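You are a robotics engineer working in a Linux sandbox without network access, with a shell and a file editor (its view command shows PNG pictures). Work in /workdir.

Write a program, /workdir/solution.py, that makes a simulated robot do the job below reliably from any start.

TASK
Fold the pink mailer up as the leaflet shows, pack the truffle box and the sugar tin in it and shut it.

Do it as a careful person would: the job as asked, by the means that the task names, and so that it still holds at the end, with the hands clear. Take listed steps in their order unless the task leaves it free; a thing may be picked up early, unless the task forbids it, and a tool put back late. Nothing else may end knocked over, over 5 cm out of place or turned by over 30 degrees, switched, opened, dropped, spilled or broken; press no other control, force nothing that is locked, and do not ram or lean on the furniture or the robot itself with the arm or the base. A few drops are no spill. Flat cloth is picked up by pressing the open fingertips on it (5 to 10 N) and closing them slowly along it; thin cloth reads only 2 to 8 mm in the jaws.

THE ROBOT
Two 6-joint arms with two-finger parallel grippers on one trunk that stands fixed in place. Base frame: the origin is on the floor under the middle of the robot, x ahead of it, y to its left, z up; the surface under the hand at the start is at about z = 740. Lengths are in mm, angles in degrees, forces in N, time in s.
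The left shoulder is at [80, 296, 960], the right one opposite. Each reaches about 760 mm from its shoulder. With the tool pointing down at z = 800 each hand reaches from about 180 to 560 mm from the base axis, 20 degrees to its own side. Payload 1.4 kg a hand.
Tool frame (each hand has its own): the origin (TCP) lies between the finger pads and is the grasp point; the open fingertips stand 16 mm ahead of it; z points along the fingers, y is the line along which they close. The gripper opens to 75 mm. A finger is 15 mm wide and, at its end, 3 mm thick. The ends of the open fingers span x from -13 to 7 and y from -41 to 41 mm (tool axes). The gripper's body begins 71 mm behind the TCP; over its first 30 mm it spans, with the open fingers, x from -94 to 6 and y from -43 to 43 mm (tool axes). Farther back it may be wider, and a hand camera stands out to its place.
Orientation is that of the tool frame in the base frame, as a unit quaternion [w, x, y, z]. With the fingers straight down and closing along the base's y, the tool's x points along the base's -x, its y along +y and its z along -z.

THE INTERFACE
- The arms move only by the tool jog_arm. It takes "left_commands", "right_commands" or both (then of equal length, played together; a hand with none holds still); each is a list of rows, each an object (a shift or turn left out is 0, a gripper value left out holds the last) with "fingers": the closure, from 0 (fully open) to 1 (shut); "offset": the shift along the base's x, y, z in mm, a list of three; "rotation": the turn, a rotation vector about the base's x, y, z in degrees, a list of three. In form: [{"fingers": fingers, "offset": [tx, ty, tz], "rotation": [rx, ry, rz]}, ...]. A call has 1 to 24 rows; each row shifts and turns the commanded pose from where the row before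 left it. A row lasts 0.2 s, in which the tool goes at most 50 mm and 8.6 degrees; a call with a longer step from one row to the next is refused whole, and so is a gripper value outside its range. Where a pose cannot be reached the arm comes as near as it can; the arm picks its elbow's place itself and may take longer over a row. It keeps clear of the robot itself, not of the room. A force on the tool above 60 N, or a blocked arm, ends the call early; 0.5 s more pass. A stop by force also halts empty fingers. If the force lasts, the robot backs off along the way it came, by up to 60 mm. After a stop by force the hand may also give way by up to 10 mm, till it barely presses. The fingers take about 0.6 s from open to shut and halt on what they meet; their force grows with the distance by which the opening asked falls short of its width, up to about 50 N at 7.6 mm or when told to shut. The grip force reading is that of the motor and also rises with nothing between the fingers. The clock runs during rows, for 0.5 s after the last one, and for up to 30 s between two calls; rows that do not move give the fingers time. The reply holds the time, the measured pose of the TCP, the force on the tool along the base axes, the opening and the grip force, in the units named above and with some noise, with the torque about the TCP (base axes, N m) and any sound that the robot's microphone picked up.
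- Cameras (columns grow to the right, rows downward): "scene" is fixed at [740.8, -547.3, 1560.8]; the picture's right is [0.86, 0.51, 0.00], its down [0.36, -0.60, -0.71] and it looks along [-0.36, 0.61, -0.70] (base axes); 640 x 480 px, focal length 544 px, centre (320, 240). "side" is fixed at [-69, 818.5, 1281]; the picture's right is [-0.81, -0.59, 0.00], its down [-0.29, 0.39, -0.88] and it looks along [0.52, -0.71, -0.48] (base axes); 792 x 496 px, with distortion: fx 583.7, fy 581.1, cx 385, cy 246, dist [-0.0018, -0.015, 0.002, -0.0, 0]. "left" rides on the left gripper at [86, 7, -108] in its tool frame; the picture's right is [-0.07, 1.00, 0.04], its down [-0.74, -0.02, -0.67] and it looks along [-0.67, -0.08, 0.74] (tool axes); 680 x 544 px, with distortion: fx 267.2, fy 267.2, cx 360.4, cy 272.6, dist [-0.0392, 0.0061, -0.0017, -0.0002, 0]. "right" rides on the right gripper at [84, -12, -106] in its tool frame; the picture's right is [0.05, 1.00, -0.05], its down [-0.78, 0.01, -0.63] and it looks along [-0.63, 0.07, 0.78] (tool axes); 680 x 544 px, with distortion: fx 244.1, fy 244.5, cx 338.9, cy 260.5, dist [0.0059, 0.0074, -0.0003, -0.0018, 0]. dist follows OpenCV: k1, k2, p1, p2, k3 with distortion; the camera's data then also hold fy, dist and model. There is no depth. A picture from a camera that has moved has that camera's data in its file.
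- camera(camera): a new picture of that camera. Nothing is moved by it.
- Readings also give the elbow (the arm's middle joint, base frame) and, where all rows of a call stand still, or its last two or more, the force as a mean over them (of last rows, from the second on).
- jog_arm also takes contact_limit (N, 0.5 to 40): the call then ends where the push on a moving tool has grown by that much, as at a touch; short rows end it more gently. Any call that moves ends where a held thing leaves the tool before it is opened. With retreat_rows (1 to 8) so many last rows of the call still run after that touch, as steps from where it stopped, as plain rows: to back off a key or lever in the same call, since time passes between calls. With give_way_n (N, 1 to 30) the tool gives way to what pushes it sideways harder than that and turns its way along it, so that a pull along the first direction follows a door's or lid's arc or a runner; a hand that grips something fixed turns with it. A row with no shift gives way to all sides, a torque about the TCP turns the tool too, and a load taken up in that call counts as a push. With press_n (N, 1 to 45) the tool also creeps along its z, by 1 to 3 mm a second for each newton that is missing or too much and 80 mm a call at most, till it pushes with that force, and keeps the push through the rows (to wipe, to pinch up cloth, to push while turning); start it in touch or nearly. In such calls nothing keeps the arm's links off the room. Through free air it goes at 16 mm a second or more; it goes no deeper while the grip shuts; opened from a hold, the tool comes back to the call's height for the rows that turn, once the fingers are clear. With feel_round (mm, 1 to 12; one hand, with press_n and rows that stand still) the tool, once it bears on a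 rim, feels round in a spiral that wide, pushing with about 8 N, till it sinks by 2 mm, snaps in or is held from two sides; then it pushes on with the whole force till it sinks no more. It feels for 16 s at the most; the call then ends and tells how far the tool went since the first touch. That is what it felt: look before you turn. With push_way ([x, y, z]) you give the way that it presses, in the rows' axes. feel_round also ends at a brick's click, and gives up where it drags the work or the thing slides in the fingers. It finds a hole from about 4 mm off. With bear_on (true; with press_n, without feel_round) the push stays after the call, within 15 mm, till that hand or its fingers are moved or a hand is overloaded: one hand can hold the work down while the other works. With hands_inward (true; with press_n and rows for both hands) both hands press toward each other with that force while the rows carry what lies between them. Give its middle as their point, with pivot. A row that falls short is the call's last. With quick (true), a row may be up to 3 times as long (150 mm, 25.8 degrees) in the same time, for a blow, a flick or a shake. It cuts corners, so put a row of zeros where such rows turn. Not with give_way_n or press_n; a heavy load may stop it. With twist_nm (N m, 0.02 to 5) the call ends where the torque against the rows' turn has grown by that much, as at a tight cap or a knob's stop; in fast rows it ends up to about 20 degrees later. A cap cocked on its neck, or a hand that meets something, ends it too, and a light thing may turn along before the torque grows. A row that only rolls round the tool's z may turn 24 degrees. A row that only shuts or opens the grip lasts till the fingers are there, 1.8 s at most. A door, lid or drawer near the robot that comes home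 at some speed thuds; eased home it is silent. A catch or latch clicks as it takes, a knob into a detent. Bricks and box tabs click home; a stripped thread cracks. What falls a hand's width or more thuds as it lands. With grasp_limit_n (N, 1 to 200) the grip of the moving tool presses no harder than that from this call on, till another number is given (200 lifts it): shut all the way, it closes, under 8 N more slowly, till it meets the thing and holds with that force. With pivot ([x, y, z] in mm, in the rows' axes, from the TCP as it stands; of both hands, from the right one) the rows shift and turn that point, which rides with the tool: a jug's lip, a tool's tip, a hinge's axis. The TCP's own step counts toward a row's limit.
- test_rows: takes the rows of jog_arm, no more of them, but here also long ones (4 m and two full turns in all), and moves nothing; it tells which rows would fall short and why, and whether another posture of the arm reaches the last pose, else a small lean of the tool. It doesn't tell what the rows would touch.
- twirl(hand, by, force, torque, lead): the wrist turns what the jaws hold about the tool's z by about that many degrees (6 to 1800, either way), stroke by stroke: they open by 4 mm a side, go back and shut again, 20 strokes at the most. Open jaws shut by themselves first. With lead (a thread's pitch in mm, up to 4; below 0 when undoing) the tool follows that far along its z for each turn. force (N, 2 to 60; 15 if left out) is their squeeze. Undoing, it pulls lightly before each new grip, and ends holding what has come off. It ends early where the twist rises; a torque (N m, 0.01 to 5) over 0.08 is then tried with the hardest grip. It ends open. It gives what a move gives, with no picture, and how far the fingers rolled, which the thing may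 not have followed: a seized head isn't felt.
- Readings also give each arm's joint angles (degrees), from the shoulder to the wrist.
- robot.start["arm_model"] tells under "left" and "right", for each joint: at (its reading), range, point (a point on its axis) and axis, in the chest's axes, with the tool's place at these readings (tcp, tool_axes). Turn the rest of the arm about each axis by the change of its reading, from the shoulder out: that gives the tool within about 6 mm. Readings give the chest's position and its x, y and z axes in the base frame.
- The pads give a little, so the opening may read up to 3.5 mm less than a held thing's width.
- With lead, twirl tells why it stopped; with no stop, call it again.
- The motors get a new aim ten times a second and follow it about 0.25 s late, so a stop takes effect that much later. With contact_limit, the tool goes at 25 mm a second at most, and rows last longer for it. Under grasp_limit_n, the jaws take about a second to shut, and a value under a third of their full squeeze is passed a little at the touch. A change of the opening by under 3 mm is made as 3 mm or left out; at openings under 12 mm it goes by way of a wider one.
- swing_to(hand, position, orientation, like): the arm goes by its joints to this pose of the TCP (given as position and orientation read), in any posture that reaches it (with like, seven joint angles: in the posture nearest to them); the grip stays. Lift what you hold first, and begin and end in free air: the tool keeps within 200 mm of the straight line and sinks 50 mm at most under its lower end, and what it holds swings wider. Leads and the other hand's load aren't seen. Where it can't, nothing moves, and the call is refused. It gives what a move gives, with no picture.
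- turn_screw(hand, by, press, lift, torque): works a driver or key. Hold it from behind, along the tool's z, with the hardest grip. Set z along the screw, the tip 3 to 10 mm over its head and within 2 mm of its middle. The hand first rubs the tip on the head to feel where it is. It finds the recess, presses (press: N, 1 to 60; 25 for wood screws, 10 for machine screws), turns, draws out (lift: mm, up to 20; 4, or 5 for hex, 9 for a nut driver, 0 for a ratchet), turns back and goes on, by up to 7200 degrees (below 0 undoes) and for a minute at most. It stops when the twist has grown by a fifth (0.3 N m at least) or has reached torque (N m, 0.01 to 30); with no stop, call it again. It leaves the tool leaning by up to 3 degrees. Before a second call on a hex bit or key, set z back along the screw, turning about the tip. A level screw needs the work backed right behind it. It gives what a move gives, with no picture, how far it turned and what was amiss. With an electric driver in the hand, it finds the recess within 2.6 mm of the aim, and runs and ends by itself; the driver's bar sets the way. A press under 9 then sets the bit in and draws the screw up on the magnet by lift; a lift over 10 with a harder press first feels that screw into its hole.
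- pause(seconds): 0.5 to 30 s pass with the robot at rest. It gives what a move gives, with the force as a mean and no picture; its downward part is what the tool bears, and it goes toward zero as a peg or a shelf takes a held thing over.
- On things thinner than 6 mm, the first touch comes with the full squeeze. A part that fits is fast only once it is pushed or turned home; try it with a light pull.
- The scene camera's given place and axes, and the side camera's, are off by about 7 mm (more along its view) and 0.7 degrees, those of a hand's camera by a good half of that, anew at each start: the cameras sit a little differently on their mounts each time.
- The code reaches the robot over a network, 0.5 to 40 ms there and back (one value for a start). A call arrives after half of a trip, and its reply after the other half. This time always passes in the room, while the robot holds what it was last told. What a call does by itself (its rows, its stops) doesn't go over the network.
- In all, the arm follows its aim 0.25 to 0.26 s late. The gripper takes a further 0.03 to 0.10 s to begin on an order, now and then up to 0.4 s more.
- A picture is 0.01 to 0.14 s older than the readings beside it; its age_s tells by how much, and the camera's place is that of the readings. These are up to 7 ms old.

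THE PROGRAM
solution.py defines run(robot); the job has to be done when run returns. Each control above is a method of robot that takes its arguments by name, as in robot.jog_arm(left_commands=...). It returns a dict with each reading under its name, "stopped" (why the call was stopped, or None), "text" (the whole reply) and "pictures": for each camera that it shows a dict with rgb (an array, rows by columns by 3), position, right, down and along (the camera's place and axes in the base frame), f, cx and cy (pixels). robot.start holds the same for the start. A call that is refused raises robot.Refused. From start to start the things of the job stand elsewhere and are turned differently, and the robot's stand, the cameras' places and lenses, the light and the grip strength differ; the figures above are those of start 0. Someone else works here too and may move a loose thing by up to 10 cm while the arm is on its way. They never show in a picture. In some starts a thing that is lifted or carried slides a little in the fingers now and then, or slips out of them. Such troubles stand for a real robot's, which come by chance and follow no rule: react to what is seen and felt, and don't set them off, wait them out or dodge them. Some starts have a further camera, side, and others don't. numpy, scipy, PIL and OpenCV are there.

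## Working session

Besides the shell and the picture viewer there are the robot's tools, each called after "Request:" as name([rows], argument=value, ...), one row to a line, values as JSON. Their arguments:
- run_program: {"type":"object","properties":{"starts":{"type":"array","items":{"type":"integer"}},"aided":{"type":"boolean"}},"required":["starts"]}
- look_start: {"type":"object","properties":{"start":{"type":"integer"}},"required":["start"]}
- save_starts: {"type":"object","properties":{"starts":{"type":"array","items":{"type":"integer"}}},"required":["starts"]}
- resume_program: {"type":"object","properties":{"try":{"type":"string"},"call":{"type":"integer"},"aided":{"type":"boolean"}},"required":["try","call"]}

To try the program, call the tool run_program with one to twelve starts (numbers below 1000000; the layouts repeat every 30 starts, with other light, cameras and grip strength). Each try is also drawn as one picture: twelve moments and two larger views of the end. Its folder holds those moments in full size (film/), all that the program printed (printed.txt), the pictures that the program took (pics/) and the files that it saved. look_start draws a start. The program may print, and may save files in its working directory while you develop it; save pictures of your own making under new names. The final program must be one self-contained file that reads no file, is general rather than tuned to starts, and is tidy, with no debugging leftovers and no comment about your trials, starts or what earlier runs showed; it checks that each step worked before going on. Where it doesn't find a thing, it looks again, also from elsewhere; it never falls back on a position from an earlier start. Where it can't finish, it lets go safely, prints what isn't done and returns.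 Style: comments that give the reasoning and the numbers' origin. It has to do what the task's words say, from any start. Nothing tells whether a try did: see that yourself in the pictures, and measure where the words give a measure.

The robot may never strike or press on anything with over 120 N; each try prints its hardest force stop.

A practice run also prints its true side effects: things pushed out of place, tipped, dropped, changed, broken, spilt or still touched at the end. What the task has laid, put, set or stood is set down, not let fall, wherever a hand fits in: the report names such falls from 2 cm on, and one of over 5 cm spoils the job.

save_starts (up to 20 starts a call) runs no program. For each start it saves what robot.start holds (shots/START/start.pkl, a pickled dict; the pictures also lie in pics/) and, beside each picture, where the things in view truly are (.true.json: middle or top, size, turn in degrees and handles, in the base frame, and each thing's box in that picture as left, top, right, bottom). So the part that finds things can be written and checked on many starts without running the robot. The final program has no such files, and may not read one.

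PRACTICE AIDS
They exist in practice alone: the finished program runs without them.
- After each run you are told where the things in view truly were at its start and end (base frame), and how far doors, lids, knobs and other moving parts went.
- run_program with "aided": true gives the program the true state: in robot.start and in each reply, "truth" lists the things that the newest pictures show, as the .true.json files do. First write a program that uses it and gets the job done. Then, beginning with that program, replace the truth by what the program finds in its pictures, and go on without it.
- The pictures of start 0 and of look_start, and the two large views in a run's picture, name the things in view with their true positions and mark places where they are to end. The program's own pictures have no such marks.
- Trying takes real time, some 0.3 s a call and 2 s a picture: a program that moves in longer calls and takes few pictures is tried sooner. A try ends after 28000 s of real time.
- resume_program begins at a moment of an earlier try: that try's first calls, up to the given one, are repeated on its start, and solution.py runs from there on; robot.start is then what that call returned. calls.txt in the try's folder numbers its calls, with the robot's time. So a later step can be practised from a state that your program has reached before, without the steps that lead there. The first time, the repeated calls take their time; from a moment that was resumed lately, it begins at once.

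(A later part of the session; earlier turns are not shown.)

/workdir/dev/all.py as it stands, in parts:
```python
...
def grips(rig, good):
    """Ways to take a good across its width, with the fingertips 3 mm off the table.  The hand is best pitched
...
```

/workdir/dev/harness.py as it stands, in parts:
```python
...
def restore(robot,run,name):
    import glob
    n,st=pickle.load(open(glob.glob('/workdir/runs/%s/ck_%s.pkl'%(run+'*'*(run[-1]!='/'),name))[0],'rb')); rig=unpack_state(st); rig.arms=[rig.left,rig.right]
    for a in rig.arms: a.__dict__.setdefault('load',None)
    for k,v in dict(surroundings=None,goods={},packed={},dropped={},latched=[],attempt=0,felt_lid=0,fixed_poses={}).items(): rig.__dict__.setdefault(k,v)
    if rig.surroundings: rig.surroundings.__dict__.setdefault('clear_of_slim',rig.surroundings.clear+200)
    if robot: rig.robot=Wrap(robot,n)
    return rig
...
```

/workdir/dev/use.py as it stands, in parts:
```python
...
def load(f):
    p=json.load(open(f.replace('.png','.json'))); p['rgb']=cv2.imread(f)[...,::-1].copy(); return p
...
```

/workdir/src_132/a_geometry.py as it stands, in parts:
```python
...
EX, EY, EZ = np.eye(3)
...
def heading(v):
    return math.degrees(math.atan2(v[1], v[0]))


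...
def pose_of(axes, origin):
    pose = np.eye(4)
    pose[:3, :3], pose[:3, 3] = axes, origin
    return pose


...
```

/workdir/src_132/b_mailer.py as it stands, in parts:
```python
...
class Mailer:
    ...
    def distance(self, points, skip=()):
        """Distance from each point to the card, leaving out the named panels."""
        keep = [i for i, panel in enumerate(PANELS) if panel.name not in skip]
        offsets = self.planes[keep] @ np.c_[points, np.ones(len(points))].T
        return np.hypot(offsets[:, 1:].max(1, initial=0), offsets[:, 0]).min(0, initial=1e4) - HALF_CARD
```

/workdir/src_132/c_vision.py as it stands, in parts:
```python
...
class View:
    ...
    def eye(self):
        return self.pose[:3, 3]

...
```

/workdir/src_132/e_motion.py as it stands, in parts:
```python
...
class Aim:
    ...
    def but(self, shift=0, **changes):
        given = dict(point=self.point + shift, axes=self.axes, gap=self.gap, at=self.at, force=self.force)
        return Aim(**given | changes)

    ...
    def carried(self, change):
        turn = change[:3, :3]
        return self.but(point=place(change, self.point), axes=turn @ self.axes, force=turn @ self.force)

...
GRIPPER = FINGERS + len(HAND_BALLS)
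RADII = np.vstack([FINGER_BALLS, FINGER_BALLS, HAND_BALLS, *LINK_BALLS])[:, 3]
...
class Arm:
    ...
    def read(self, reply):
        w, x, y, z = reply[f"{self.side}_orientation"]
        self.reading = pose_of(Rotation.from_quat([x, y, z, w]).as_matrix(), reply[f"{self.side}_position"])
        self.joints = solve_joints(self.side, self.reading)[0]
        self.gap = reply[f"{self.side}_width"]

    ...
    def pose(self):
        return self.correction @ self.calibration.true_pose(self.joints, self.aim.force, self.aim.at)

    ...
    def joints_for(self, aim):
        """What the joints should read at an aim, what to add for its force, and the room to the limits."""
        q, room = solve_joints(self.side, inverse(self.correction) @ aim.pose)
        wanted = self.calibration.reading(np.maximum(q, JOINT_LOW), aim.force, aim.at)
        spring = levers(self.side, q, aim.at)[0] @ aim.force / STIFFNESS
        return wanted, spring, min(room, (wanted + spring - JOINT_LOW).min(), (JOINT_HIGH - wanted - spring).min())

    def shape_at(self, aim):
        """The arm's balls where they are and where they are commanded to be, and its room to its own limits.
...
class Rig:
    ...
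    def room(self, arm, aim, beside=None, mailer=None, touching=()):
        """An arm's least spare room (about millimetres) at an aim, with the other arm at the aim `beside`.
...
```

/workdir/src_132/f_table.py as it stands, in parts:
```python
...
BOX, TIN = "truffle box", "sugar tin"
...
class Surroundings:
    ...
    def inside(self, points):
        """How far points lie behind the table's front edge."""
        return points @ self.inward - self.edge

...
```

```bash
cd /workdir; cat src/f_table.py src/g_survey.py
```

```text
# ------------------------------------------------------------------------------------------------
# Seeing the goods, and what else is on the table.
# ------------------------------------------------------------------------------------------------

BOX, TIN = "truffle box", "sugar tin"
USUAL_SIZE = {BOX: vec(105, 46, 22), TIN: vec(52.5, 52.5, 19)}  # from pictures; they vary by up to 9 %
COMPASS = vec(*((cos(angle), sin(angle)) for angle in range(0, 360, 15)))


class Good:
    """The box or the tin, with its frame in the middle of its underside."""

    def __init__(self, name, size, pose):
        self.name, self.size, self.pose = name, size, pose
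        rim = (COMPASS if name == TIN else COMPASS / np.abs(COMPASS).max(1, keepdims=True)) * size[:2] / 2
        self.corners = place(pose, [(*point, z) for z in (0, size[2]) for point in rim])
        self.middle = place(pose, size[2] / 2 * EZ)

    def carried(self, change):
        return Good(self.name, self.size, change @ self.pose)


def outlines_of(mask):
    outlines = cv2.findContours(mask, cv2.RETR_EXTERNAL, cv2.CHAIN_APPROX_SIMPLE)[0]
    return [outline[:, 0] for outline in outlines if cv2.contourArea(outline) > 25]


def blobs(view, name):
    """Outlines of what is dark brown, for the box, or golden, for the tin."""
    red, green, blue = np.moveaxis(view.rgb, -1, 0)
    if name == BOX:
        brown = (red < 0.68) & (red > 1.06 * blue + 0.025) & (green > 0.94 * blue) & (red > 1.04 * green)
        # Wood is a yellower brown.  With and without it, one outline fits even if the box lies by a board.
        masks = (cv2.morphologyEx(cv2.medianBlur(mask.astype(np.uint8), 3), cv2.MORPH_CLOSE, disc(2))
                 for mask in (brown, brown & (green - blue < 0.6 * (red - green) + 0.01)))
        # Thin lines of that colour also run along the card's edges.
        return [outline for mask in masks for outline in outlines_of(
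            cv2.morphologyEx(cv2.drawContours(mask, outlines_of(mask), -1, 1, -1), cv2.MORPH_OPEN, disc(3)))]
    # The rim behind the white label is thin and pale: it counts where it joins strong gold.
    yellowness = (1 - blue / green) * (red > 0.4) * (green > 0.55 * red) * (green < 1.02 * red)
    labels = cv2.connectedComponents(cv2.morphologyEx((yellowness > 0.1).astype(np.uint8), cv2.MORPH_CLOSE, disc(1)))[1]
    return outlines_of(np.isin(labels, np.unique(labels[yellowness > 0.33])).astype(np.uint8))


def fit_good(view, outline, guess, doubt):
    """Shifts, turns and scales a good, each by about its doubt, to fit an outline.
    Gives the good and its miss as a share of the outline's size."""
    def changed(x):
        return Good(guess.name, guess.size * (1 + x[6] * doubt[6]), guess.pose @ motion(x[:6] * doubt[:6], np.zeros(3)))

    seen = (outline @ COMPASS.T).max(0) + 0.5
    fit = least_squares(lambda x: np.r_[(view.pixels(changed(x).corners) @ COMPASS.T).max(0) - seen, x],
                        np.zeros(7), max_nfev=12)
    return changed(fit.x), norm(fit.fun[:-7]) / math.sqrt(len(COMPASS)) / seen.mean()


def sightings(view, name, level):
    """What could be this good in a view, lying at this height, each with its miss.  The box may lie on its side."""
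    for outline in blobs(view, name):
        on_top = view.on_level(outline, level + USUAL_SIZE[name][2] / 2)
        middle, sides, yaw = cv2.minAreaRect(on_top[:, :2].astype(np.float32))
        if 0.7 < max(sides) / USUAL_SIZE[name][0] < 2.2 and min(sides) > 18 and 150 < middle[0] < 900:
            pose = pose_of(rot_z(yaw + 90 * (sides[1] > sides[0])), (*middle, level))
            for size in [USUAL_SIZE[name], USUAL_SIZE[name][[0, 2, 1]]][:1 + (name == BOX)]:
                good, miss = fit_good(view, outline, Good(name, size, pose), vec(20, 20, 0.01, 0.01, 0.01, 20, 0.1))
                if miss < 0.05 and 0.86 < good.size[0] / size[0] < 1.16:
                    yield good, miss
                    break


def find_good(views, name, level):
    """The sighting that most views agree with, or None.  A near view and a close fit count most."""
    found = [(good, 1 / ((miss + 0.02) * norm(view.eye - good.middle)))
             for view in views for good, miss in sightings(view, name, level)]
    scores = [own + sum(weight for other, weight in found if norm(other.middle - good.middle) < 20) for good, own in found]
    return found[int(np.argmax(scores))][0] if found else None


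class Surroundings:
    """The table's front edge and the things that stand on it, other than the mailer and the goods.  Only what
    lies in the table's plane comes out in the same place when all views are projected on it."""

    def __init__(self, views, mailer, goods):
        self.level = mailer.middle[2] - HALF_CARD
        points = map_points(self.level)
        bare = mailer.distance(points.reshape(-1, 3)).reshape(MAP_SHAPE) > 10
        layers = []
        for view in views:
            hidden, pixels = view.hidden.copy(), view.pixels(points)
            for good in goods:
                cv2.fillConvexPoly(hidden, cv2.convexHull(view.pixels(1.4 * good.corners - 0.4 * good.middle).astype(int)), 1)
            rgb = np.dstack([sample(channel, pixels) for channel in np.moveaxis(view.rgb, -1, 0)])
            rgb[(sample(hidden, pixels, 1) > 0.5) | ~bare] = np.nan
            layers.append([np.ptp(rgb, axis=-1) / rgb.max(-1), *np.gradient(np.log(rgb[..., 1]))])
        colourful, *slopes = np.ma.median(np.ma.masked_invalid(layers), 0).filled(0)

        things = cv2.morphologyEx((colourful > 0.25).astype(np.uint8), cv2.MORPH_OPEN, disc(1))
        self.edge, self.inward = self.front_edge(points, np.dstack(slopes) * (cv2.dilate(things, disc(2)) == 0)[..., None])
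        things = cv2.dilate(things * (self.inside(points) > 8), disc(1))
        # The leaflet's white foot shows only as a long edge that comes near its coloured drawings.
        edges = (np.hypot(*slopes) > 0.05) & (self.inside(points) > 250)
        _, labels, sizes, _ = cv2.connectedComponentsWithStats(cv2.dilate(edges.astype(np.uint8), disc(1)))
        near = np.unique(labels[edges & (cv2.dilate(things, disc(20)) > 0)])
        things |= edges & np.isin(labels, near[sizes[near, cv2.CC_STAT_WIDTH] * MAP_CELL > 150])
        for good in goods:
            things[cdist(points.reshape(-1, 3), good.corners).min(1).reshape(MAP_SHAPE) < 22] = 0
        slim = things * (1 - cv2.dilate(cv2.erode(things, disc(6)), disc(11)))
        self.clear, self.clear_of_slim = (cv2.distanceTransform(1 - mask, cv2.DIST_L2, 5) * MAP_CELL for mask in (things, slim))

    @staticmethod
    def front_edge(points, slopes):
        """The straight line across the robot's front along which brightness changes most."""
        best = (-1, None, None)
        for angle in steps(-36, 36, 0.4):
            inward = vec(cos(angle), sin(angle), 0)
            across = np.abs(slopes @ inward[:2]) - np.abs(slopes @ vec(-inward[1], inward[0]))
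            votes, lines = np.histogram(points @ inward / inward[0], 90, (100, 460), weights=np.clip(across, -0.02, 0.02))
            best = max(best, (votes.max(), lines[votes.argmax() + 1] * inward[0], inward), key=lambda entry: entry[0])
        return best[1:]

    def inside(self, points):
        """How far points lie behind the table's front edge."""
        return points @ self.inward - self.edge

    def distance(self, points, slim=False):
        """How far points are from the nearest thing, seen from above."""
        cells = ((points[..., :2] - MAP_CORNER) / MAP_CELL)[..., ::-1]
        return sample(self.clear_of_slim if slim else self.clear, cells, 100) - MAP_CELL / 2

    def room(self, points):
        """Their distance in space.  Apart from the leaflet, which leans away, the slim things are up to 65 mm
        high and the broad ones up to 50."""
        return np.min([np.hypot(np.maximum(self.distance(points, slim), 0), np.maximum(points[:, 2] - self.level - height, 0))
                       for slim, height in ((False, 50), (True, 65))], 0)


# ------------------------------------------------------------------------------------------------
# Looking round.
# ------------------------------------------------------------------------------------------------

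CAMERA_PLACE = vec(86, 0, -108)
CLEAR_SIGHT = unit((-0.45, 0, 0.89))  # the middle of what the hand does not hide from its camera


def sighting(target, axes, distance, gap=OPEN):
    """The aim from which the hand's camera sees a point from this far."""
    return Aim(target - distance * axes @ CLEAR_SIGHT + axes @ (TIP - CAMERA_PLACE), axes, gap)


def calibration_aims(rig, arm, count=9):
    """Postures that show the blank and differ as much as they can, in a short round."""
    target = rig.mailer.point(0, 50, 0)
    homeward = heading(arm_root(arm.side) - target)
    choices = [sighting(target, tool_axes(homeward + turn, lean), distance) for turn in range(-100, 101, 25)
               for lean in itertools.product((-35, -15, 5, 25), (-35, -12, 12, 35)) for distance in (290, 370)]
    choices = [aim for aim in choices if aim.point[2] > rig.table + 120 and 260 < aim.point[0] < 540
               and rig.room(arm, aim, rig.other(arm).aim) > 20]
    joints = vec(arm.joints, *(arm.joints_for(aim)[0] for aim in choices))
    apart, picked = cdist(*[joints * vec(3, 2, 1.5, 1, 1.2, 0.6)] * 2), [0]
    for _ in range(min(count, len(choices))):
        picked.append(int(apart[picked].min(0).argmax()))
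    tour = [picked.pop(0)]
    while picked:
        tour.append(picked.pop(int(np.abs(joints[picked] - joints[tour[-1]]).max(1).argmin())))
    return [choices[i - 1] for i in tour[1:]]


def adopt_calibration(rig, views, touches=()):
    calibrations, blank, miss = calibrate(views, touches, rig.mailer.pose)
    debug("calibrated", len(views), miss)
    if miss > 2.8:  # twice what the joints' play explains
        raise Trouble("the pictures of the blank do not agree")
    for view in (*views, *touches):
        view.pose = blank @ inverse(rig.mailer.pose) @ view.pose
    rig.mailer = Mailer(blank)
    for arm in rig.arms:
        arm.calibration = calibrations[arm.side]
        arm.aim_here()


def fitted(view, blank):
    """Fits a view's pose to the blank.  Gives the view in a list, which is empty if it does not fit."""
    fit_mailer([view], blank, 0.01)
    return [view] if fit_mailer([view], blank, 0.01)[1] > 0.65 else []


def touch_blank(rig, arm):
    """A view with the fingertips resting on the blank, which tells how far they are from the camera."""
    points = sorted((rig.mailer.point(x, y, HALF_CARD) for x in (-50, 0, 50) for y in (-30, 30)),
                    key=lambda point: norm(point - arm_root(arm.side)))
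    hold = choose((aim for point in points for aim in presses(rig, arm, point, 3, 0)), lambda aim: [rig.room(arm, aim)])
    rig.travel(arm, hold.slack(40 * EZ))
    rig.move(arm, hold.slack(), hold.but(force=-3 * EZ), speed=10)
    view = rig.view(arm)
    view.doubt, expected = view.doubt * 2, view.eye
    rig.move(arm, hold.slack(), hold.slack(60 * EZ))
    rig.park(arm)
    if not fitted(view, rig.mailer) or norm(view.eye - expected) > 10:
        raise Trouble("the blank is not where it was")
    return view


def survey(rig):
    """Finds the blank, calibrates arms and cameras on it, and maps the table."""
    pose, score = search_blank(rig.all_views(), 741.5)
    if score < 0.4:
        raise Trouble("the flat blank is not to be seen")
    rig.mailer, views = Mailer(pose), []
    rig.park(*rig.arms)
    for arm in rig.arms:
        for aim in calibration_aims(rig, arm):
            rig.travel(arm, aim)
            view = rig.view(arm)
            yaw = round(heading(rig.mailer.axes[:, 0]))
            seen = search_blank([view], rig.mailer.middle[2], range(yaw - 9, yaw + 10, 3))[0]
            view.pose, view.doubt = rig.mailer.pose @ inverse(seen) @ view.pose, vec(8, 8, 8, 2, 2, 2)
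            views += fitted(view, rig.mailer)
        rig.park(arm)
    if min(sum(view.side == side for view in views) for side in SIDES) < 5:
        raise Trouble("too few pictures show the blank clearly")
    adopt_calibration(rig, views)
    adopt_calibration(rig, views, [touch_blank(rig, arm) for arm in rig.arms])
    map_table(rig, views)


def map_table(rig, views):
    """Finds the goods and whatever else is on the table."""
    now = [*map(rig.view, rig.arms)]
    for name in rig.fixed_cameras:
        view = rig.fixed_view(name)
        view.doubt = view.doubt * 2
        if fitted(view, rig.mailer):
            rig.fixed_poses[name] = view.pose
            now.append(view)
    for name in (BOX, TIN):
        if good := find_good(views + now, name, rig.table):
            rig.goods[name] = good
        else:
            seek(rig, name, rig.mailer.middle)
    earlier = list(rig.goods.values())
    follow_goods(rig, now)
    rig.surroundings = Surroundings(views + now, rig.mailer, [*earlier, *rig.goods.values()])


def follow_goods(rig, views):
    """Notes where a good has gone if someone has moved it."""
    for name, good in rig.goods.items():
        seen = find_good(views, name, rig.table)
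        if seen and 20 < norm(seen.middle - good.middle) < 130:
            debug("moved", name, good.middle, seen.middle)
            rig.goods[name] = seen


def look(rig, *arms, shift=4, creases=()):
    """Measures the mailer anew from where these hands are, and corrects their own places by the same fit.
    Gives their views."""
    views = [*map(rig.view, arms), *map(rig.fixed_view, ["scene"] if creases else [])]
    given = [view.pose for view in views]
    for leeway in (1, 2.5):
        for view, pose in zip(views, given):
            view.pose, view.doubt = pose, view.doubt * leeway
        mailer, share = (measure if creases else fit_mailer)(views, rig.mailer, shift * leeway, creases)
        if share > 0.62:
            break
    else:  # Other creases may have given way a little, too.
        loosened, share = fit_mailer(views, mailer, shift, {name: 3 for name, angle in mailer.angles.items() if abs(angle) > 10})
        mailer = mailer.moved(loosened.pose)
    if share < 0.45:
        raise Trouble("the mailer is not as it was expected")
    rig.mailer = mailer
    for arm, view, pose in zip(arms, views, given):
        arm.correction = view.pose @ inverse(pose)
    follow_goods(rig, views[len(arms):])
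    debug("share %.2f" % share) if share < 0.62 else 0
    return views[:len(arms)]


def inspect(rig, creases):
    """Looks at the whole mailer with both hands' cameras."""
    for arm in rig.arms[::-1]:
        aims = (sighting(rig.mailer.point(0, 20, 60), tool_axes(180 + turn * arm.sign, (-lean, -lean * arm.sign)), distance)
                for distance in (340, 380, 300) for lean in (10, 20, 0) for turn in (45, 20, 70))
        rig.travel(arm, choose(aims, lambda aim: [rig.room(arm, aim, rig.other(arm).aim)], enough=25))
    views = look(rig, *rig.arms, shift=8, creases=creases)
    if "lid" in creases:
        likeness, angle = lid_by_print(views, rig.mailer)
        debug("felt", "%.2f" % likeness, angle)
        if likeness > 0.6:
            rig.mailer = rig.mailer.folded({"lid": angle, "tuck flap": 180 - angle})


def relocate(rig, creases):
    """Finds the mailer anew, first from afar."""
    rig.park(*rig.arms)
    views = rig.all_views()
    rig.mailer = measure(views, search_mailer(views, rig.mailer), 8, creases)[0]
    follow_goods(rig, views)
    inspect(rig, creases)
```

```bash
cd /workdir; grep -n "truffle\|moved\|route" runs/133_start16/log.txt | head -30; cat dev/harness.py; cat dev/seq.py | head -80
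```

```text
3:route [(array([390., 0.]), -90)]
159:== pack the truffle box 0
160:truffle box [248.9 487.6 750.3] None None
167:== pack the truffle box 1
174:== pack the truffle box 2
181:== pack the truffle box 3
188:== pack the truffle box 4
195:TROUBLE 5 attempts to pack the truffle box have failed <module> run main go run do_job
# ---- development harness (not part of the final program) ----
import pickle, os, time, traceback
np.set_printoptions(precision=1,suppress=True,linewidth=200)
SHORT={p.name:''.join(w[0] for w in p.name.split()) for p in PANELS}
class Wrap:
    def __init__(s,robot,n=0): s.r=robot; s.start=robot.start; s.Refused=robot.Refused; s.n=n; s.truth={}; s.pics=[]; s.t=0
    def __getattr__(s,k):
        def f(**kw):
            s.n+=1; r=getattr(s.r,k)(**kw); s.t=r.get('t',s.t)
            if k=='camera': s.truth.update({t['name']:t for t in r.get('truth') or []}); s.pic=r['pictures'][kw['camera']]
            for l in r['text'].split('\n'):
                if not l.startswith(('left_','right_','chest','t:')): open('texts.txt','a').write('%d %s\n'%(s.n,l[:300]))
                if re.search('sound|short|click|heard|thud|microph',l): debug('  #%d'%s.n,l[:200])
            return r
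        return f
QUIET=()
FMT='%s=%.0f'
def angs(d): return ' '.join(FMT%(SHORT[k],v) for k,v in d.items() if abs(v)>.7 and SHORT[k] not in QUIET)
def truth(rig,*cams,tag='',use=False,keep=False):
    R=rig.robot
    if R.start.get('truth') is None: return {}
    if cams and not keep: R.truth={}
    for c in cams: R.camera(camera=c); cv2.imwrite('p%03d_%s.jpg'%(R.n,c),np.asarray(R.pic['rgb'],np.uint8)[...,::-1])
    m=R.truth.get('pink mailer'); A={p.name:R.truth['pink mailer '+p.name]['now'] for p in PANELS[1:] if 'pink mailer '+p.name in R.truth}
    if m: debug('  #%d TRUE'%R.n,tag,[int(v) for v in m['centre']],int(m['yaw']),m['tilt'] or '',angs(A))
    if use: rig.mailer=rig.mailer.folded(A)
    return A
def show(rig,arm,tag=''):
    M=rig.mailer; debug('  #%d'%rig.robot.n,tag,arm.side[0],place(inverse(M.pose),arm.point),'err',M.axes.T@(arm.point-arm.aim.point),'push',M.axes.T@arm.push,'w',arm.gap)
_look=look
def tangles(R): return {p.name:R.truth['pink mailer '+p.name]['now'] for p in PANELS[1:] if 'pink mailer '+p.name in R.truth}
def look(rig,*arms,**kw):
    R=rig.robot; R.truth={}; guess=rig.mailer; got=[]
    def spy(f):
        def g(a):
            v=f(a); got.append(({**R.pic,'rgb':cv2.imencode('.png',np.asarray(R.pic['rgb'],np.uint8),[cv2.IMWRITE_PNG_COMPRESSION,1])[1]},getattr(a,'side',None),v.pose,v.anchor,np.packbits(v.hidden))); return v
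        return g
    rig.view,rig.fixed_view=spy(rig.view),spy(rig.fixed_view); r=0
    try: r=_look(rig,*arms,**kw)
    finally:
        del rig.view,rig.fixed_view
        pickle.dump(dict(views=got,pose=guess.pose,angles=guess.angles,kw=kw,truth=R.truth,out=(rig.mailer.pose,rig.mailer.angles)),open('look%03d.pkl'%R.n,'wb'))
        M=rig.mailer; T=M.folded(tangles(R))
        debug('#%d look'%R.n,''.join(a.side[0] for a in arms),M.middle[:2],'%.1f'%heading(M.axes[:,0]),*['%s=%.0f'%(SHORT[k],M.bend(k))+('(%+.0f)'%(M.bend(k)-T.bend(k)) if R.truth else '') for k in kw.get('creases') or {}])
    return r
def pack_state(o):
    if isinstance(o,(list,tuple)): return type(o)(pack_state(x) for x in o)
    if isinstance(o,dict): return {k:pack_state(v) for k,v in o.items()}
    if type(o).__name__ in globals() and hasattr(o,'__dict__'): return {'__cls':type(o).__name__,**{k:pack_state(v) for k,v in o.__dict__.items() if k not in('robot','arms','shapes')}}
    return o
def unpack_state(o):
    if isinstance(o,(list,tuple)): return type(o)(unpack_state(x) for x in o)
    if isinstance(o,dict):
        d={k:unpack_state(v) for k,v in o.items() if k!='__cls'}
        if '__cls' not in o: return d
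        x=object.__new__(globals()[o['__cls']]); x.__dict__.update(d)
        if o['__cls']=='Aim': x.shapes={}
        if o['__cls']=='Mailer': x.__init__(x.pose,x.angles)
        return x
    return o
def save(rig,name):
    pickle.dump((rig.robot.n,pack_state(rig)),open('ck_%s.pkl'%name,'wb')); open('cks.txt','a').write('%s %d %.0f\n'%(name,rig.robot.n,rig.robot.t))
def restore(robot,run,name):
    import glob
    n,st=pickle.load(open(glob.glob('/workdir/runs/%s/ck_%s.pkl'%(run+'*'*(run[-1]!='/'),name))[0],'rb')); rig=unpack_state(st); rig.arms=[rig.left,rig.right]
    for a in rig.arms: a.__dict__.setdefault('load',None)
    for k,v in dict(surroundings=None,goods={},packed={},dropped={},latched=[],attempt=0,felt_lid=0,fixed_poses={}).items(): rig.__dict__.setdefault(k,v)
    if rig.surroundings: rig.surroundings.__dict__.setdefault('clear_of_slim',rig.surroundings.clear+200)
    if robot: rig.robot=Wrap(robot,n)
    return rig
VERBOSE=False
def debug(*a):
    t=re.sub(' +',' ',' '.join(str({k:v for k,v in x.items() if isinstance(v,(int,float,str))} if isinstance(x,dict) else x) for x in a)).replace('[ ','[')
    open('log.txt','a').write(t+'\n')
    if VERBOSE: print(t)
def note(*a): open('notes.txt','a').write(' '.join(str({k:v for k,v in x.items() if isinstance(v,(int,float,str))} if isinstance(x,dict) else x) for x in a)+'\n')
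_Step=Step.__init__
def _si(s,text,action,is_done,creases=()):
    def act():
        rig=action.args[0]; name=''.join(w[0] for w in text.split() if w!='the'); debug('==',text,rig.attempt)
        try: action()
        finally:
            if rig.robot.start.get('truth') is not None: truth(rig,'scene',keep=True)
        save(rig,name+(str(rig.attempt) if rig.attempt else ''))
        if not is_done(): print('not done:',text,angs({k:rig.mailer.angles[k] for k in creases}))
        if name==UNTIL: raise SystemExit(0)
    _Step(s,text,act,is_done,creases)
Step.__init__=_si; UNTIL=None
_survey=survey
def survey(rig):
    if rig.surroundings is None: _survey(rig); save(rig,'cal')
def go(rig):
    for a in rig.arms: a.read(rig.robot.start)
    global Rig; R0=Rig; Rig=lambda robot:rig
    try: _run(rig.robot)
    finally: Rig=R0
_Tr=Trouble.__init__
def _ti(s,t): _Tr(s,t); debug('TROUBLE',t,*[f.name for f in traceback.extract_stack()[-7:-1]])
Trouble.__init__=_ti
def bname(i):
    n=len(FINGER_BALLS)
    if i<FINGERS: return 'f(%d,%d)'%(FINGER_BALLS[i%n,0],FINGER_BALLS[i%n,2])
    if i<GRIPPER: return 'h(%d,%d)'%(HAND_BALLS[i-FINGERS,0],HAND_BALLS[i-FINGERS,2])
    return 'link%d'%(i-len(RADII))
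def why(rig,aims,M=None,touching=(),lim=10):
    M=M or rig.mailer; out=[]; sh=[a.shape_at(b) for a,b in aims.items()]
    for (c,told,own),al,(a,aim) in zip(sh,(touching,()),aims.items()):
        s=a.side[0]; w=a.joints_for(aim); out+=[(own,s+' own %s'%np.round(w[0]+w[1]).astype(int))]
        d=(c[:,2]-RADII)[FINGERS:]-rig.table-8; out+=[(d.min(),s+' table '+bname(d.argmin()+FINGERS))]
        for p in PANELS:
            d=M.distance(c,[n for n in PANEL if n!=p.name])-RADII; d[FINGERS:]-=3; d[:FINGERS]*=2
            if p.name in [*M.lying(),*al]: d[:FINGERS]=99
            out+=[(d.min(),s+' %s %s'%(SHORT[p.name],bname(d.argmin())))]
    if len(sh)==2:
        for k in (0,1):
            d=cdist(sh[0][k],sh[1][k])-RADII-RADII[:,None]-(3,22)[k]
            if k: d[:GRIPPER,:GRIPPER]=99
            i,j=np.unravel_index(d.argmin(),d.shape); out+=[(d.min(),'arms %s %s'%(bname(i),bname(j)))]
    return '; '.join('%.0f %s'%o for o in sorted(out)[:3] if o[0]<lim)
def whys(rig,arm,stroke,touching,hold=None,lim=8):
    last=None
    for i,(aim,st) in enumerate(stroke):
        w=why(rig,{arm:aim,**({rig.other(arm):hold} if hold else {})},st,touching,lim)
        if w and w!=last: print(' ',i,w)
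        last=w
def explain(room,option):
    import sys
    f=sys._getframe(2).f_locals; debug('   room %.0f'%room,sys._getframe(2).f_code.co_name)
    if 'holder' not in f: return
    rig,arm=f['rig'],f['arm']
    if option is None: return
    plan,_,above,hold=option; W=[(why(rig,{arm:aim,rig.other(arm):braced(hold,aim)},st,f['touching'],6),i) for i,(aim,st) in enumerate(plan(rig.mailer))]
    W+=[(why(rig,{arm:aim,rig.other(arm):above},st,f['touching'],6),'above') for aim,st in coarse_first(plan(rig.mailer))[:2]]
    W=[(w,str(i)) for w,i in W]
    debug('  ',min(((int(w.split()[0]),i,w) for w,i in W if w),default='')[1:],place(inverse(rig.mailer.pose),hold.point)[:2],rig.mailer.axes.T@hold.axes[:,2]*10)
def explain_travel(rig,arm,best,a,b):
    if best[1] is None: return debug('   travel: none',a,b)
    o=rig.other(arm); r=[rig.room(arm,x,o.aim) for x in best[1]]; i=int(np.argmin(r))
    debug('   travel %s %.0f ends %.0f %.0f at %d/%d'%(arm.side[0],best[0],a,b,i,len(r)),why(rig,{arm:best[1][i],o:o.aim},None,(),max(r[i]+3,3)))
_run=run
def run(robot):
    try: main(robot)
    except Exception as e: print('FAIL',repr(e),[(f.name,f.lineno) for f in traceback.extract_tb(e.__traceback__)][2:]); raise SystemExit(1)
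CHUNK=0
_work=work
def work(rig,arm,*aims,**o):
    if len(aims)<10 or not CHUNK: return _work(rig,arm,*aims,**o)
    for i in range(0,len(aims),CHUNK):
        _work(rig,arm,*aims[i:i+CHUNK],**o); show(rig,arm); truth(rig,arm.side,*CAMS)
CAMS=()
_View=View.__init__
def _vi(s,p): _View(s,p); s.pic=p
View.__init__=_vi
def dump_views(name,views,**extra):
    pickle.dump(dict(views=[({**v.pic,'rgb':cv2.imencode('.png',np.asarray(v.pic['rgb'],np.uint8))[1]},getattr(v,'side',None),v.pose,v.anchor,np.packbits(v.hidden)) for v in views],**extra),open(name,'wb'))
def load_views(f):
    d=pickle.load(open(f,'rb')); V=[]
    for p,side,pose,anchor,hid in d['views']:
        v=View({**p,'rgb':cv2.imdecode(p['rgb'],1)}); v.side,v.pose,v.anchor=side,pose,anchor; v.hidden=np.unpackbits(hid)[:v.hidden.size].reshape(v.hidden.shape)
        v.doubt=vec(1.5,1.5,1.5,.35,.35,.35) if side else vec(1,1,1,.3,.3,.2)
        V.append(v)
    return V,d
def seen(rig,arm,tag=''):
    "true tool pose relative to the mailer, from the hand's picture"
    v=rig.view(arm); v.doubt=v.doubt*4; M=rig.mailer.folded({p.name:rig.robot.truth['pink mailer '+p.name]['now'] for p in PANELS[1:] if 'pink mailer '+p.name in rig.robot.truth})
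    s=[fit_mailer([v],M,.01) for _ in range(2)][-1][1]; T=inverse(M.pose)@v.pose@inverse(arm.calibration.mount(v.mount)); A=inverse(M.pose)@arm.aim.pose
    print('  #%d'%rig.robot.n,tag,'seen',place(T,arm.aim.at),'rot',change_between(A,T)[3:],'%.2f'%s,'est',place(inverse(M.pose),arm.point),'push',M.axes.T@arm.push,angs(M.angles))
def seen(rig,arm,tag='',_s=seen):
    c=arm.correction; _s(rig,arm,tag); arm.correction=c
def auto(robot,*cands):
    "restores the checkpoint whose arms stand as the robot's do now"
    import glob
    best=None
    for c in cands:
        for f in glob.glob('/workdir/runs/%s*/ck_%s.pkl'%tuple(c.split(':'))):
            rig=restore(robot,f.split('/')[-2]+'/../'+f.split('/')[-2],f.split('ck_')[-1][:-4]) if 0 else None
            n,st=pickle.load(open(f,'rb')); d=sum(norm(st[s]['reading'][:3,3]-robot.start[s+'_position']) for s in SIDES)
            if best is None or d<best[0]: best=(d,f)
    assert best[0]<6,best
    return restore(robot,best[1].split('/')[-2]+'/',best[1].split('ck_')[-1][:-4])
```

View /workdir/runs/133_start16/film.png

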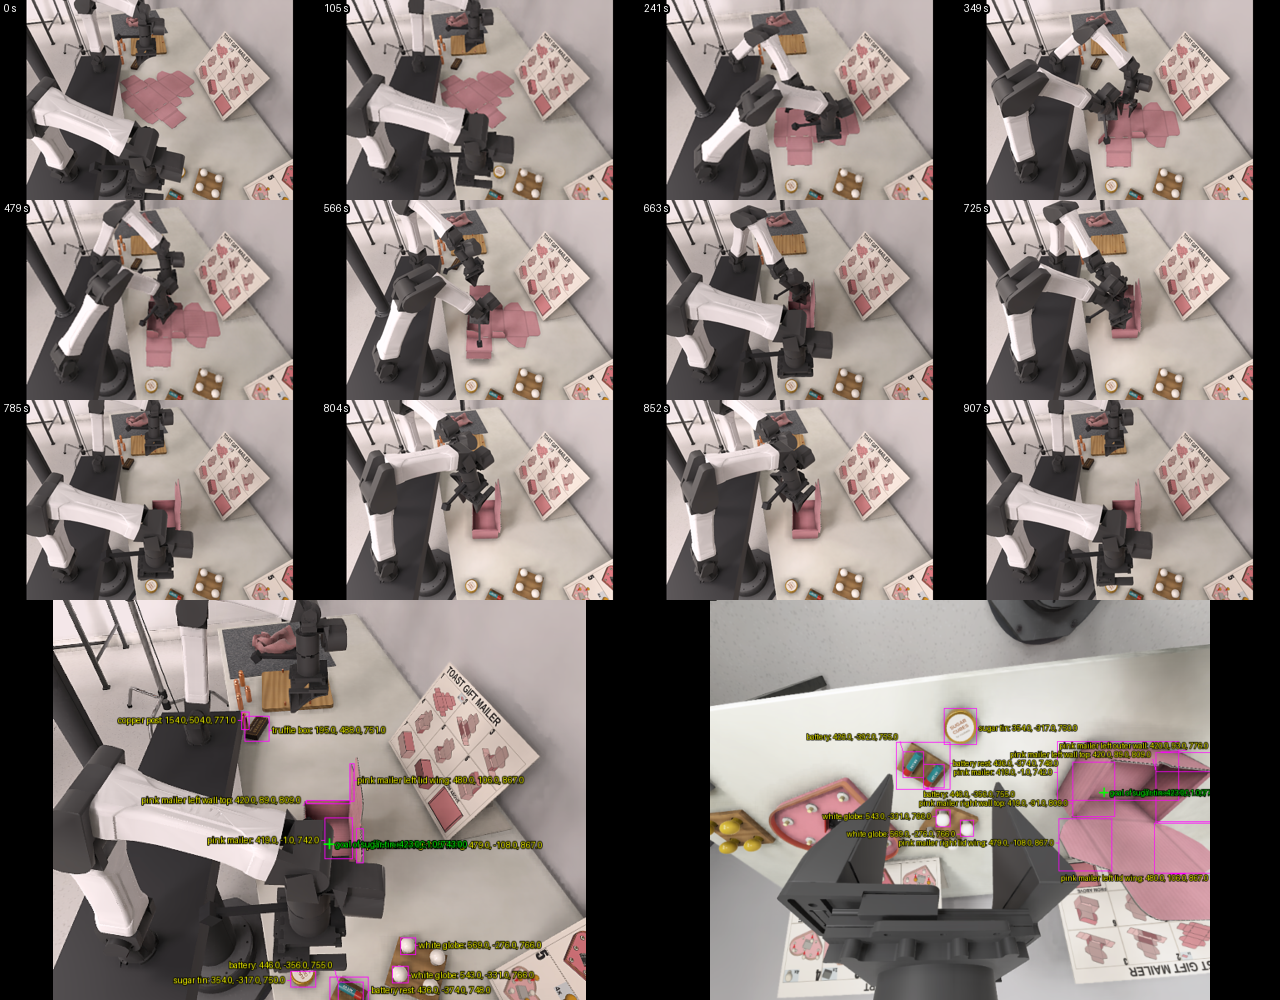

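```bash
cd /workdir; cat runs/133_start16/printed.txt | head -20; sed -n 398,412p runs/133_start16/calls.txt | cut -c1-200; ls runs/133_start16 | grep -v "^look\|^p[0-9]\|^ck_"; cd dev; cat > t.py <<'E'
exec(open('use.py').read())
rig=restore(None,'133_start16/','cls')
g=rig.goods[BOX]; print(g.middle,heading(g.pose[:,0]),g.size)
d=pickle.load(open('/workdir/runs/133_start16/look418.pkl','rb'))
for k,t in d['truth'].items():
    if 'pink' not in k: print(k,t.get('centre'),t.get('yaw'),t.get('size'))
E
python t.py
```

```text
Could not pack the truffle box: the hands find no room.
Could not pack the truffle box: the hands find no room.
Could not pack the truffle box: the hands find no room.
Could not pack the truffle box: the hands find no room.
Could not pack the truffle box: the hands find no room.
Giving up: 5 attempts to pack the truffle box have failed. Not done: pack the truffle box, pack the sugar tin, fold the right lid wing, fold the left lid wing, fold the tuck flap, tuck in the lid, press home the lid.
398 768.5 s camera
399 773.1 s camera
400 777.4 s jog_arm
401 777.4 s camera
402 781.0 s jog_arm
403 785.2 s jog_arm
404 785.3 s camera
405 785.3 s camera
406 785.4 s camera
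407 785.4 s camera
408 785.9 s camera
409 786.7 s jog_arm
410 787.4 s jog_arm
411 787.4 s camera
412 787.5 s camera
calls.txt
cks.txt
film
film.png
log.txt
notes.txt
pics
printed.txt
solution.py
texts.txt
[248.9 487.6 750.3] 71.50687097350706 [99.4 43.5 20.8]
truffle box [195.0, 488.0, 751.0] -108.0 [103.0, 45.0, 20.0]
sugar tin [354.0, -317.0, 750.0] 125.0 [50.0, 50.0, 18.0]
```

```bash
cd /workdir/dev; cat > t.py <<'E'
exec(open('use.py').read())
rig=restore(None,'133_start16/','cls')
g=rig.goods[BOX]; g=rig.goods[BOX]=g.carried(pose_of(np.eye(3),(195-g.middle[0],0,0)))
print(rig.surroundings.inside(g.middle), rig.surroundings.distance(g.corners).min())
for arm,aim in grips(rig,g):
    if arm is rig.right: continue
    c,told,own=arm.shape_at(aim)
    w=arm.joints_for(aim)
    print(aim.axes[:,2]*10,aim.axes[:,0]*10,'room %.0f %.0f'%(rig.room(arm,aim,touching=[BOX]),rig.room(arm,aim.but(50*EZ),touching=[BOX])),'own %.0f'%own,'jr %.0f'%w[2],'front %.0f'%((told[:,0]-RADII)[np.r_[:GRIPPER,-3:0]].min()),'sur %.0f'%((rig.surroundings.room(c)-RADII).min()-5),w[0].round())
E
python t.py; sed -n 1,162p ../src/a_geometry.py | grep -n "JOINT_LOW\|JOINT_HIGH\|def arm_root" 
```

```text
76.93075644304082 12.076396
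[-1.2 -3.6 -9.3] [ 2.9  8.8 -3.7] room -98 -98 own -98 jr -48 front 121 sur -15 [ 55.  25. 132.  46.  -6. 165.]
[ 1.2  3.6 -9.3] [-2.9 -8.8 -3.7] room -29 -29 own -29 jr 19 front 131 sur -11 [ 52.  10. 155.  -6.   7. -18.]
[-1.6 -4.7 -8.7] [ 2.7  8.2 -5. ] room -100 -100 own -100 jr -50 front 126 sur -16 [ 57.  31. 123.  55.  -7. 167.]
[ 1.6  4.7 -8.7] [-2.7 -8.2 -5. ] room -36 -36 own -36 jr 11 front 124 sur -12 [ 49.   8. 163. -19.  11. -19.]
[-0.8 -2.3 -9.7] [ 3.1  9.2 -2.4] room -95 -95 own -95 jr -45 front 117 sur -15 [ 54.  19. 140.  35.  -4. 163.]
[ 0.8  2.3 -9.7] [-3.1 -9.2 -2.4] room -25 -25 own -25 jr 27 front 135 sur -14 [ 54.  14. 148.   6.   4. -17.]
[-2.  -5.8 -7.9] [ 2.5  7.5 -6.2] room -102 -102 own -102 jr -52 front 130 sur -24 [ 58.  38. 115.  65.  -8. 169.]
[ 2.   5.8 -7.9] [-2.5 -7.5 -6.2] room -50 -50 own -50 jr 4 front 110 sur -12 [ 46.  10. 170. -35.  15. -20.]
[-2.3 -3.2 -9.2] [ 2.5  8.9 -3.7] room -91 -91 own -91 jr -41 front 132 sur -14 [ 51.  26. 129.  49.  -1. 159.]
[ 2.3  3.2 -9.2] [-2.5 -8.9 -3.7] room -41 -41 own -41 jr 17 front 119 sur -13 [ 58.   8. 157.  -8.  -1. -15.]
[-2.6 -4.4 -8.6] [ 2.2  8.4 -5. ] room -93 -93 own -93 jr -43 front 137 sur -14 [ 53.  32. 121.  58.  -3. 161.]
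[ 2.6  4.4 -8.6] [-2.2 -8.4 -5. ] room -55 -54 own -55 jr 9 front 105 sur -12 [ 56.   6. 165. -21.   2. -17.]
[-1.9 -1.9 -9.6] [ 2.8  9.3 -2.4] room -89 -89 own -89 jr -39 front 127 sur -14 [ 49.  20. 137.  39.   1. 157.]
[ 1.9  1.9 -9.6] [-2.8 -9.3 -2.4] room -36 -36 own -36 jr 25 front 124 sur -12 [ 59.  12. 149.   4.  -4. -13.]
[-2.9 -5.5 -7.8] [ 1.8  7.7 -6.1] room -95 -95 own -95 jr -45 front 143 sur -20 [ 54.  39. 113.  67.  -5. 162.]
[ 2.9  5.5 -7.8] [-1.8 -7.7 -6.1] room -67 -67 own -67 jr 2 front 93 sur -12 [ 53.   8. 173. -39.   6. -18.]
[-0.1 -3.9 -9.2] [ 3.4  8.6 -3.7] room -105 -105 own -105 jr -55 front 111 sur -16 [ 60.  23. 133.  45. -10. 172.]
[ 0.1  3.9 -9.2] [-3.4 -8.6 -3.7] room -20 -20 own -20 jr 22 front 140 sur -9 [ 46.  11. 152.  -0.  15. -21.]
[-0.6 -5.1 -8.6] [ 3.3  8.  -5. ] room -107 -107 own -107 jr -57 front 115 sur -16 [ 61.  30. 125.  55. -11. 175.]
[ 0.6  5.1 -8.6] [-3.3 -8.  -5. ] room -25 -25 own -25 jr 14 front 135 sur -11 [ 44.   8. 160. -12.  19. -21.]
[ 0.4 -2.7 -9.6] [ 3.4  9.1 -2.4] room -102 -102 own -102 jr -52 front 108 sur -15 [ 59.  17. 142.  34. -10. 170.]
[-0.4  2.7 -9.6] [-3.4 -9.1 -2.4] room -14 -14 own -14 jr 29 front 146 sur -12 [ 49.  15. 145.  10.  12. -20.]
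[-1.  -6.1 -7.8] [ 3.2  7.2 -6.1] room -109 -109 own -109 jr -59 front 119 sur -20 [ 62.  37. 116.  65. -11. 177.]
[ 1.   6.1 -7.8] [-3.2 -7.2 -6.1] room -31 -31 own -31 jr 7 front 129 sur -11 [ 40.   9. 167. -27.  24. -21.]
[-3.2 -2.9 -9. ] [ 2.1  9.1 -3.7] room -85 -85 own -85 jr -35 front 142 sur -11 [ 47.  28. 127.  52.   2. 153.]
[ 3.2  2.9 -9. ] [-2.1 -9.1 -3.7] room -57 -57 own -57 jr 16 front 103 sur -13 [ 63.   7. 159.  -9.  -8. -13.]
[-3.4 -4.1 -8.4] [ 1.7  8.6 -4.9] room -87 -87 own -87 jr -37 front 148 sur -11 [ 49.  34. 119.  61.  -0. 155.]
[ 3.4  4.1 -8.4] [-1.7 -8.6 -4.9] room -69 -69 own -69 jr 8 front 91 sur -13 [ 61.   5. 167. -23.  -6. -15.]
[-2.8 -1.6 -9.5] [ 2.6  9.4 -2.4] room -83 -83 own -83 jr -33 front 136 sur -13 [ 45.  22. 135.  43.   5. 151.]
[ 2.8  1.6 -9.5] [-2.6 -9.4 -2.4] room -46 -46 own -46 jr 24 front 114 sur -14 [ 64.  12. 150.   3. -10. -10.]
[-3.6 -5.3 -7.7] [ 1.2  7.9 -6. ] room -89 -89 own -89 jr -39 front 153 sur -18 [ 51.  40. 111.  70.  -2. 156.]
[ 3.6  5.3 -7.7] [-1.2 -7.9 -6. ] room -80 -80 own -80 jr 0 front 80 sur -12 [ 59.   8. 174. -42.  -2. -17.]
[ 0.8 -4.2 -9. ] [ 3.7  8.5 -3.7] room -111 -111 own -111 jr -61 front 103 sur -16 [ 64.  23. 134.  45. -15. 178.]
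[-0.8  4.2 -9. ] [-3.7 -8.5 -3.7] room -12 -12 own -12 jr 25 front 148 sur -8 [ 42.  13. 149.   5.  22. -23.]
[ 0.3 -5.4 -8.4] [ 3.8  7.9 -4.9] room -111 -111 own -111 jr -61 front 120 sur -16 [  65.   30.  125.   55.  -15. -118.]
[-0.3  5.4 -8.4] [-3.8 -7.9 -4.9] room -19 -19 own -19 jr 17 front 141 sur -8 [ 39.  10. 157.  -7.  26. -23.]
[ 1.3 -3.  -9.5] [ 3.6  9.  -2.4] room -108 -108 own -108 jr -58 front 101 sur -16 [ 64.  17. 142.  34. -14. 176.]
[-1.3  3.  -9.5] [-3.6 -9.  -2.4] room -8 -7 own -7 jr 32 front 153 sur -8 [ 45.  17. 142.  15.  18. -23.]
[-0.3 -6.4 -7.7] [ 3.8  7.  -6. ] room -109 -108 own -109 jr -59 front 122 sur -18 [  65.   37.  117.   65.  -14. -118.]
[ 0.3  6.4 -7.7] [-3.8 -7.  -6. ] room -26 -25 own -26 jr 10 front 134 sur -8 [ 36.  10. 164. -20.  30. -23.]
106:JOINT_LOW = vec(-148, -88, 14, -88, -88, -118)
107:JOINT_HIGH = vec(148, 118, 175, 88, 88, 118)
113:def arm_root(side):
146:    return q, min((q - JOINT_LOW).min(), (JOINT_HIGH - q).min(), (UPPER_ARM + fore - span) / 2)
```

```bash
cd /workdir; grep -l "pull_nearer" runs/*/log.txt 2>/dev/null | head
```

```text
runs/108_start2/log.txt
runs/112_start2/log.txt
runs/114_start15/log.txt
runs/122_start75/log.txt
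runs/133_start16/log.txt
```

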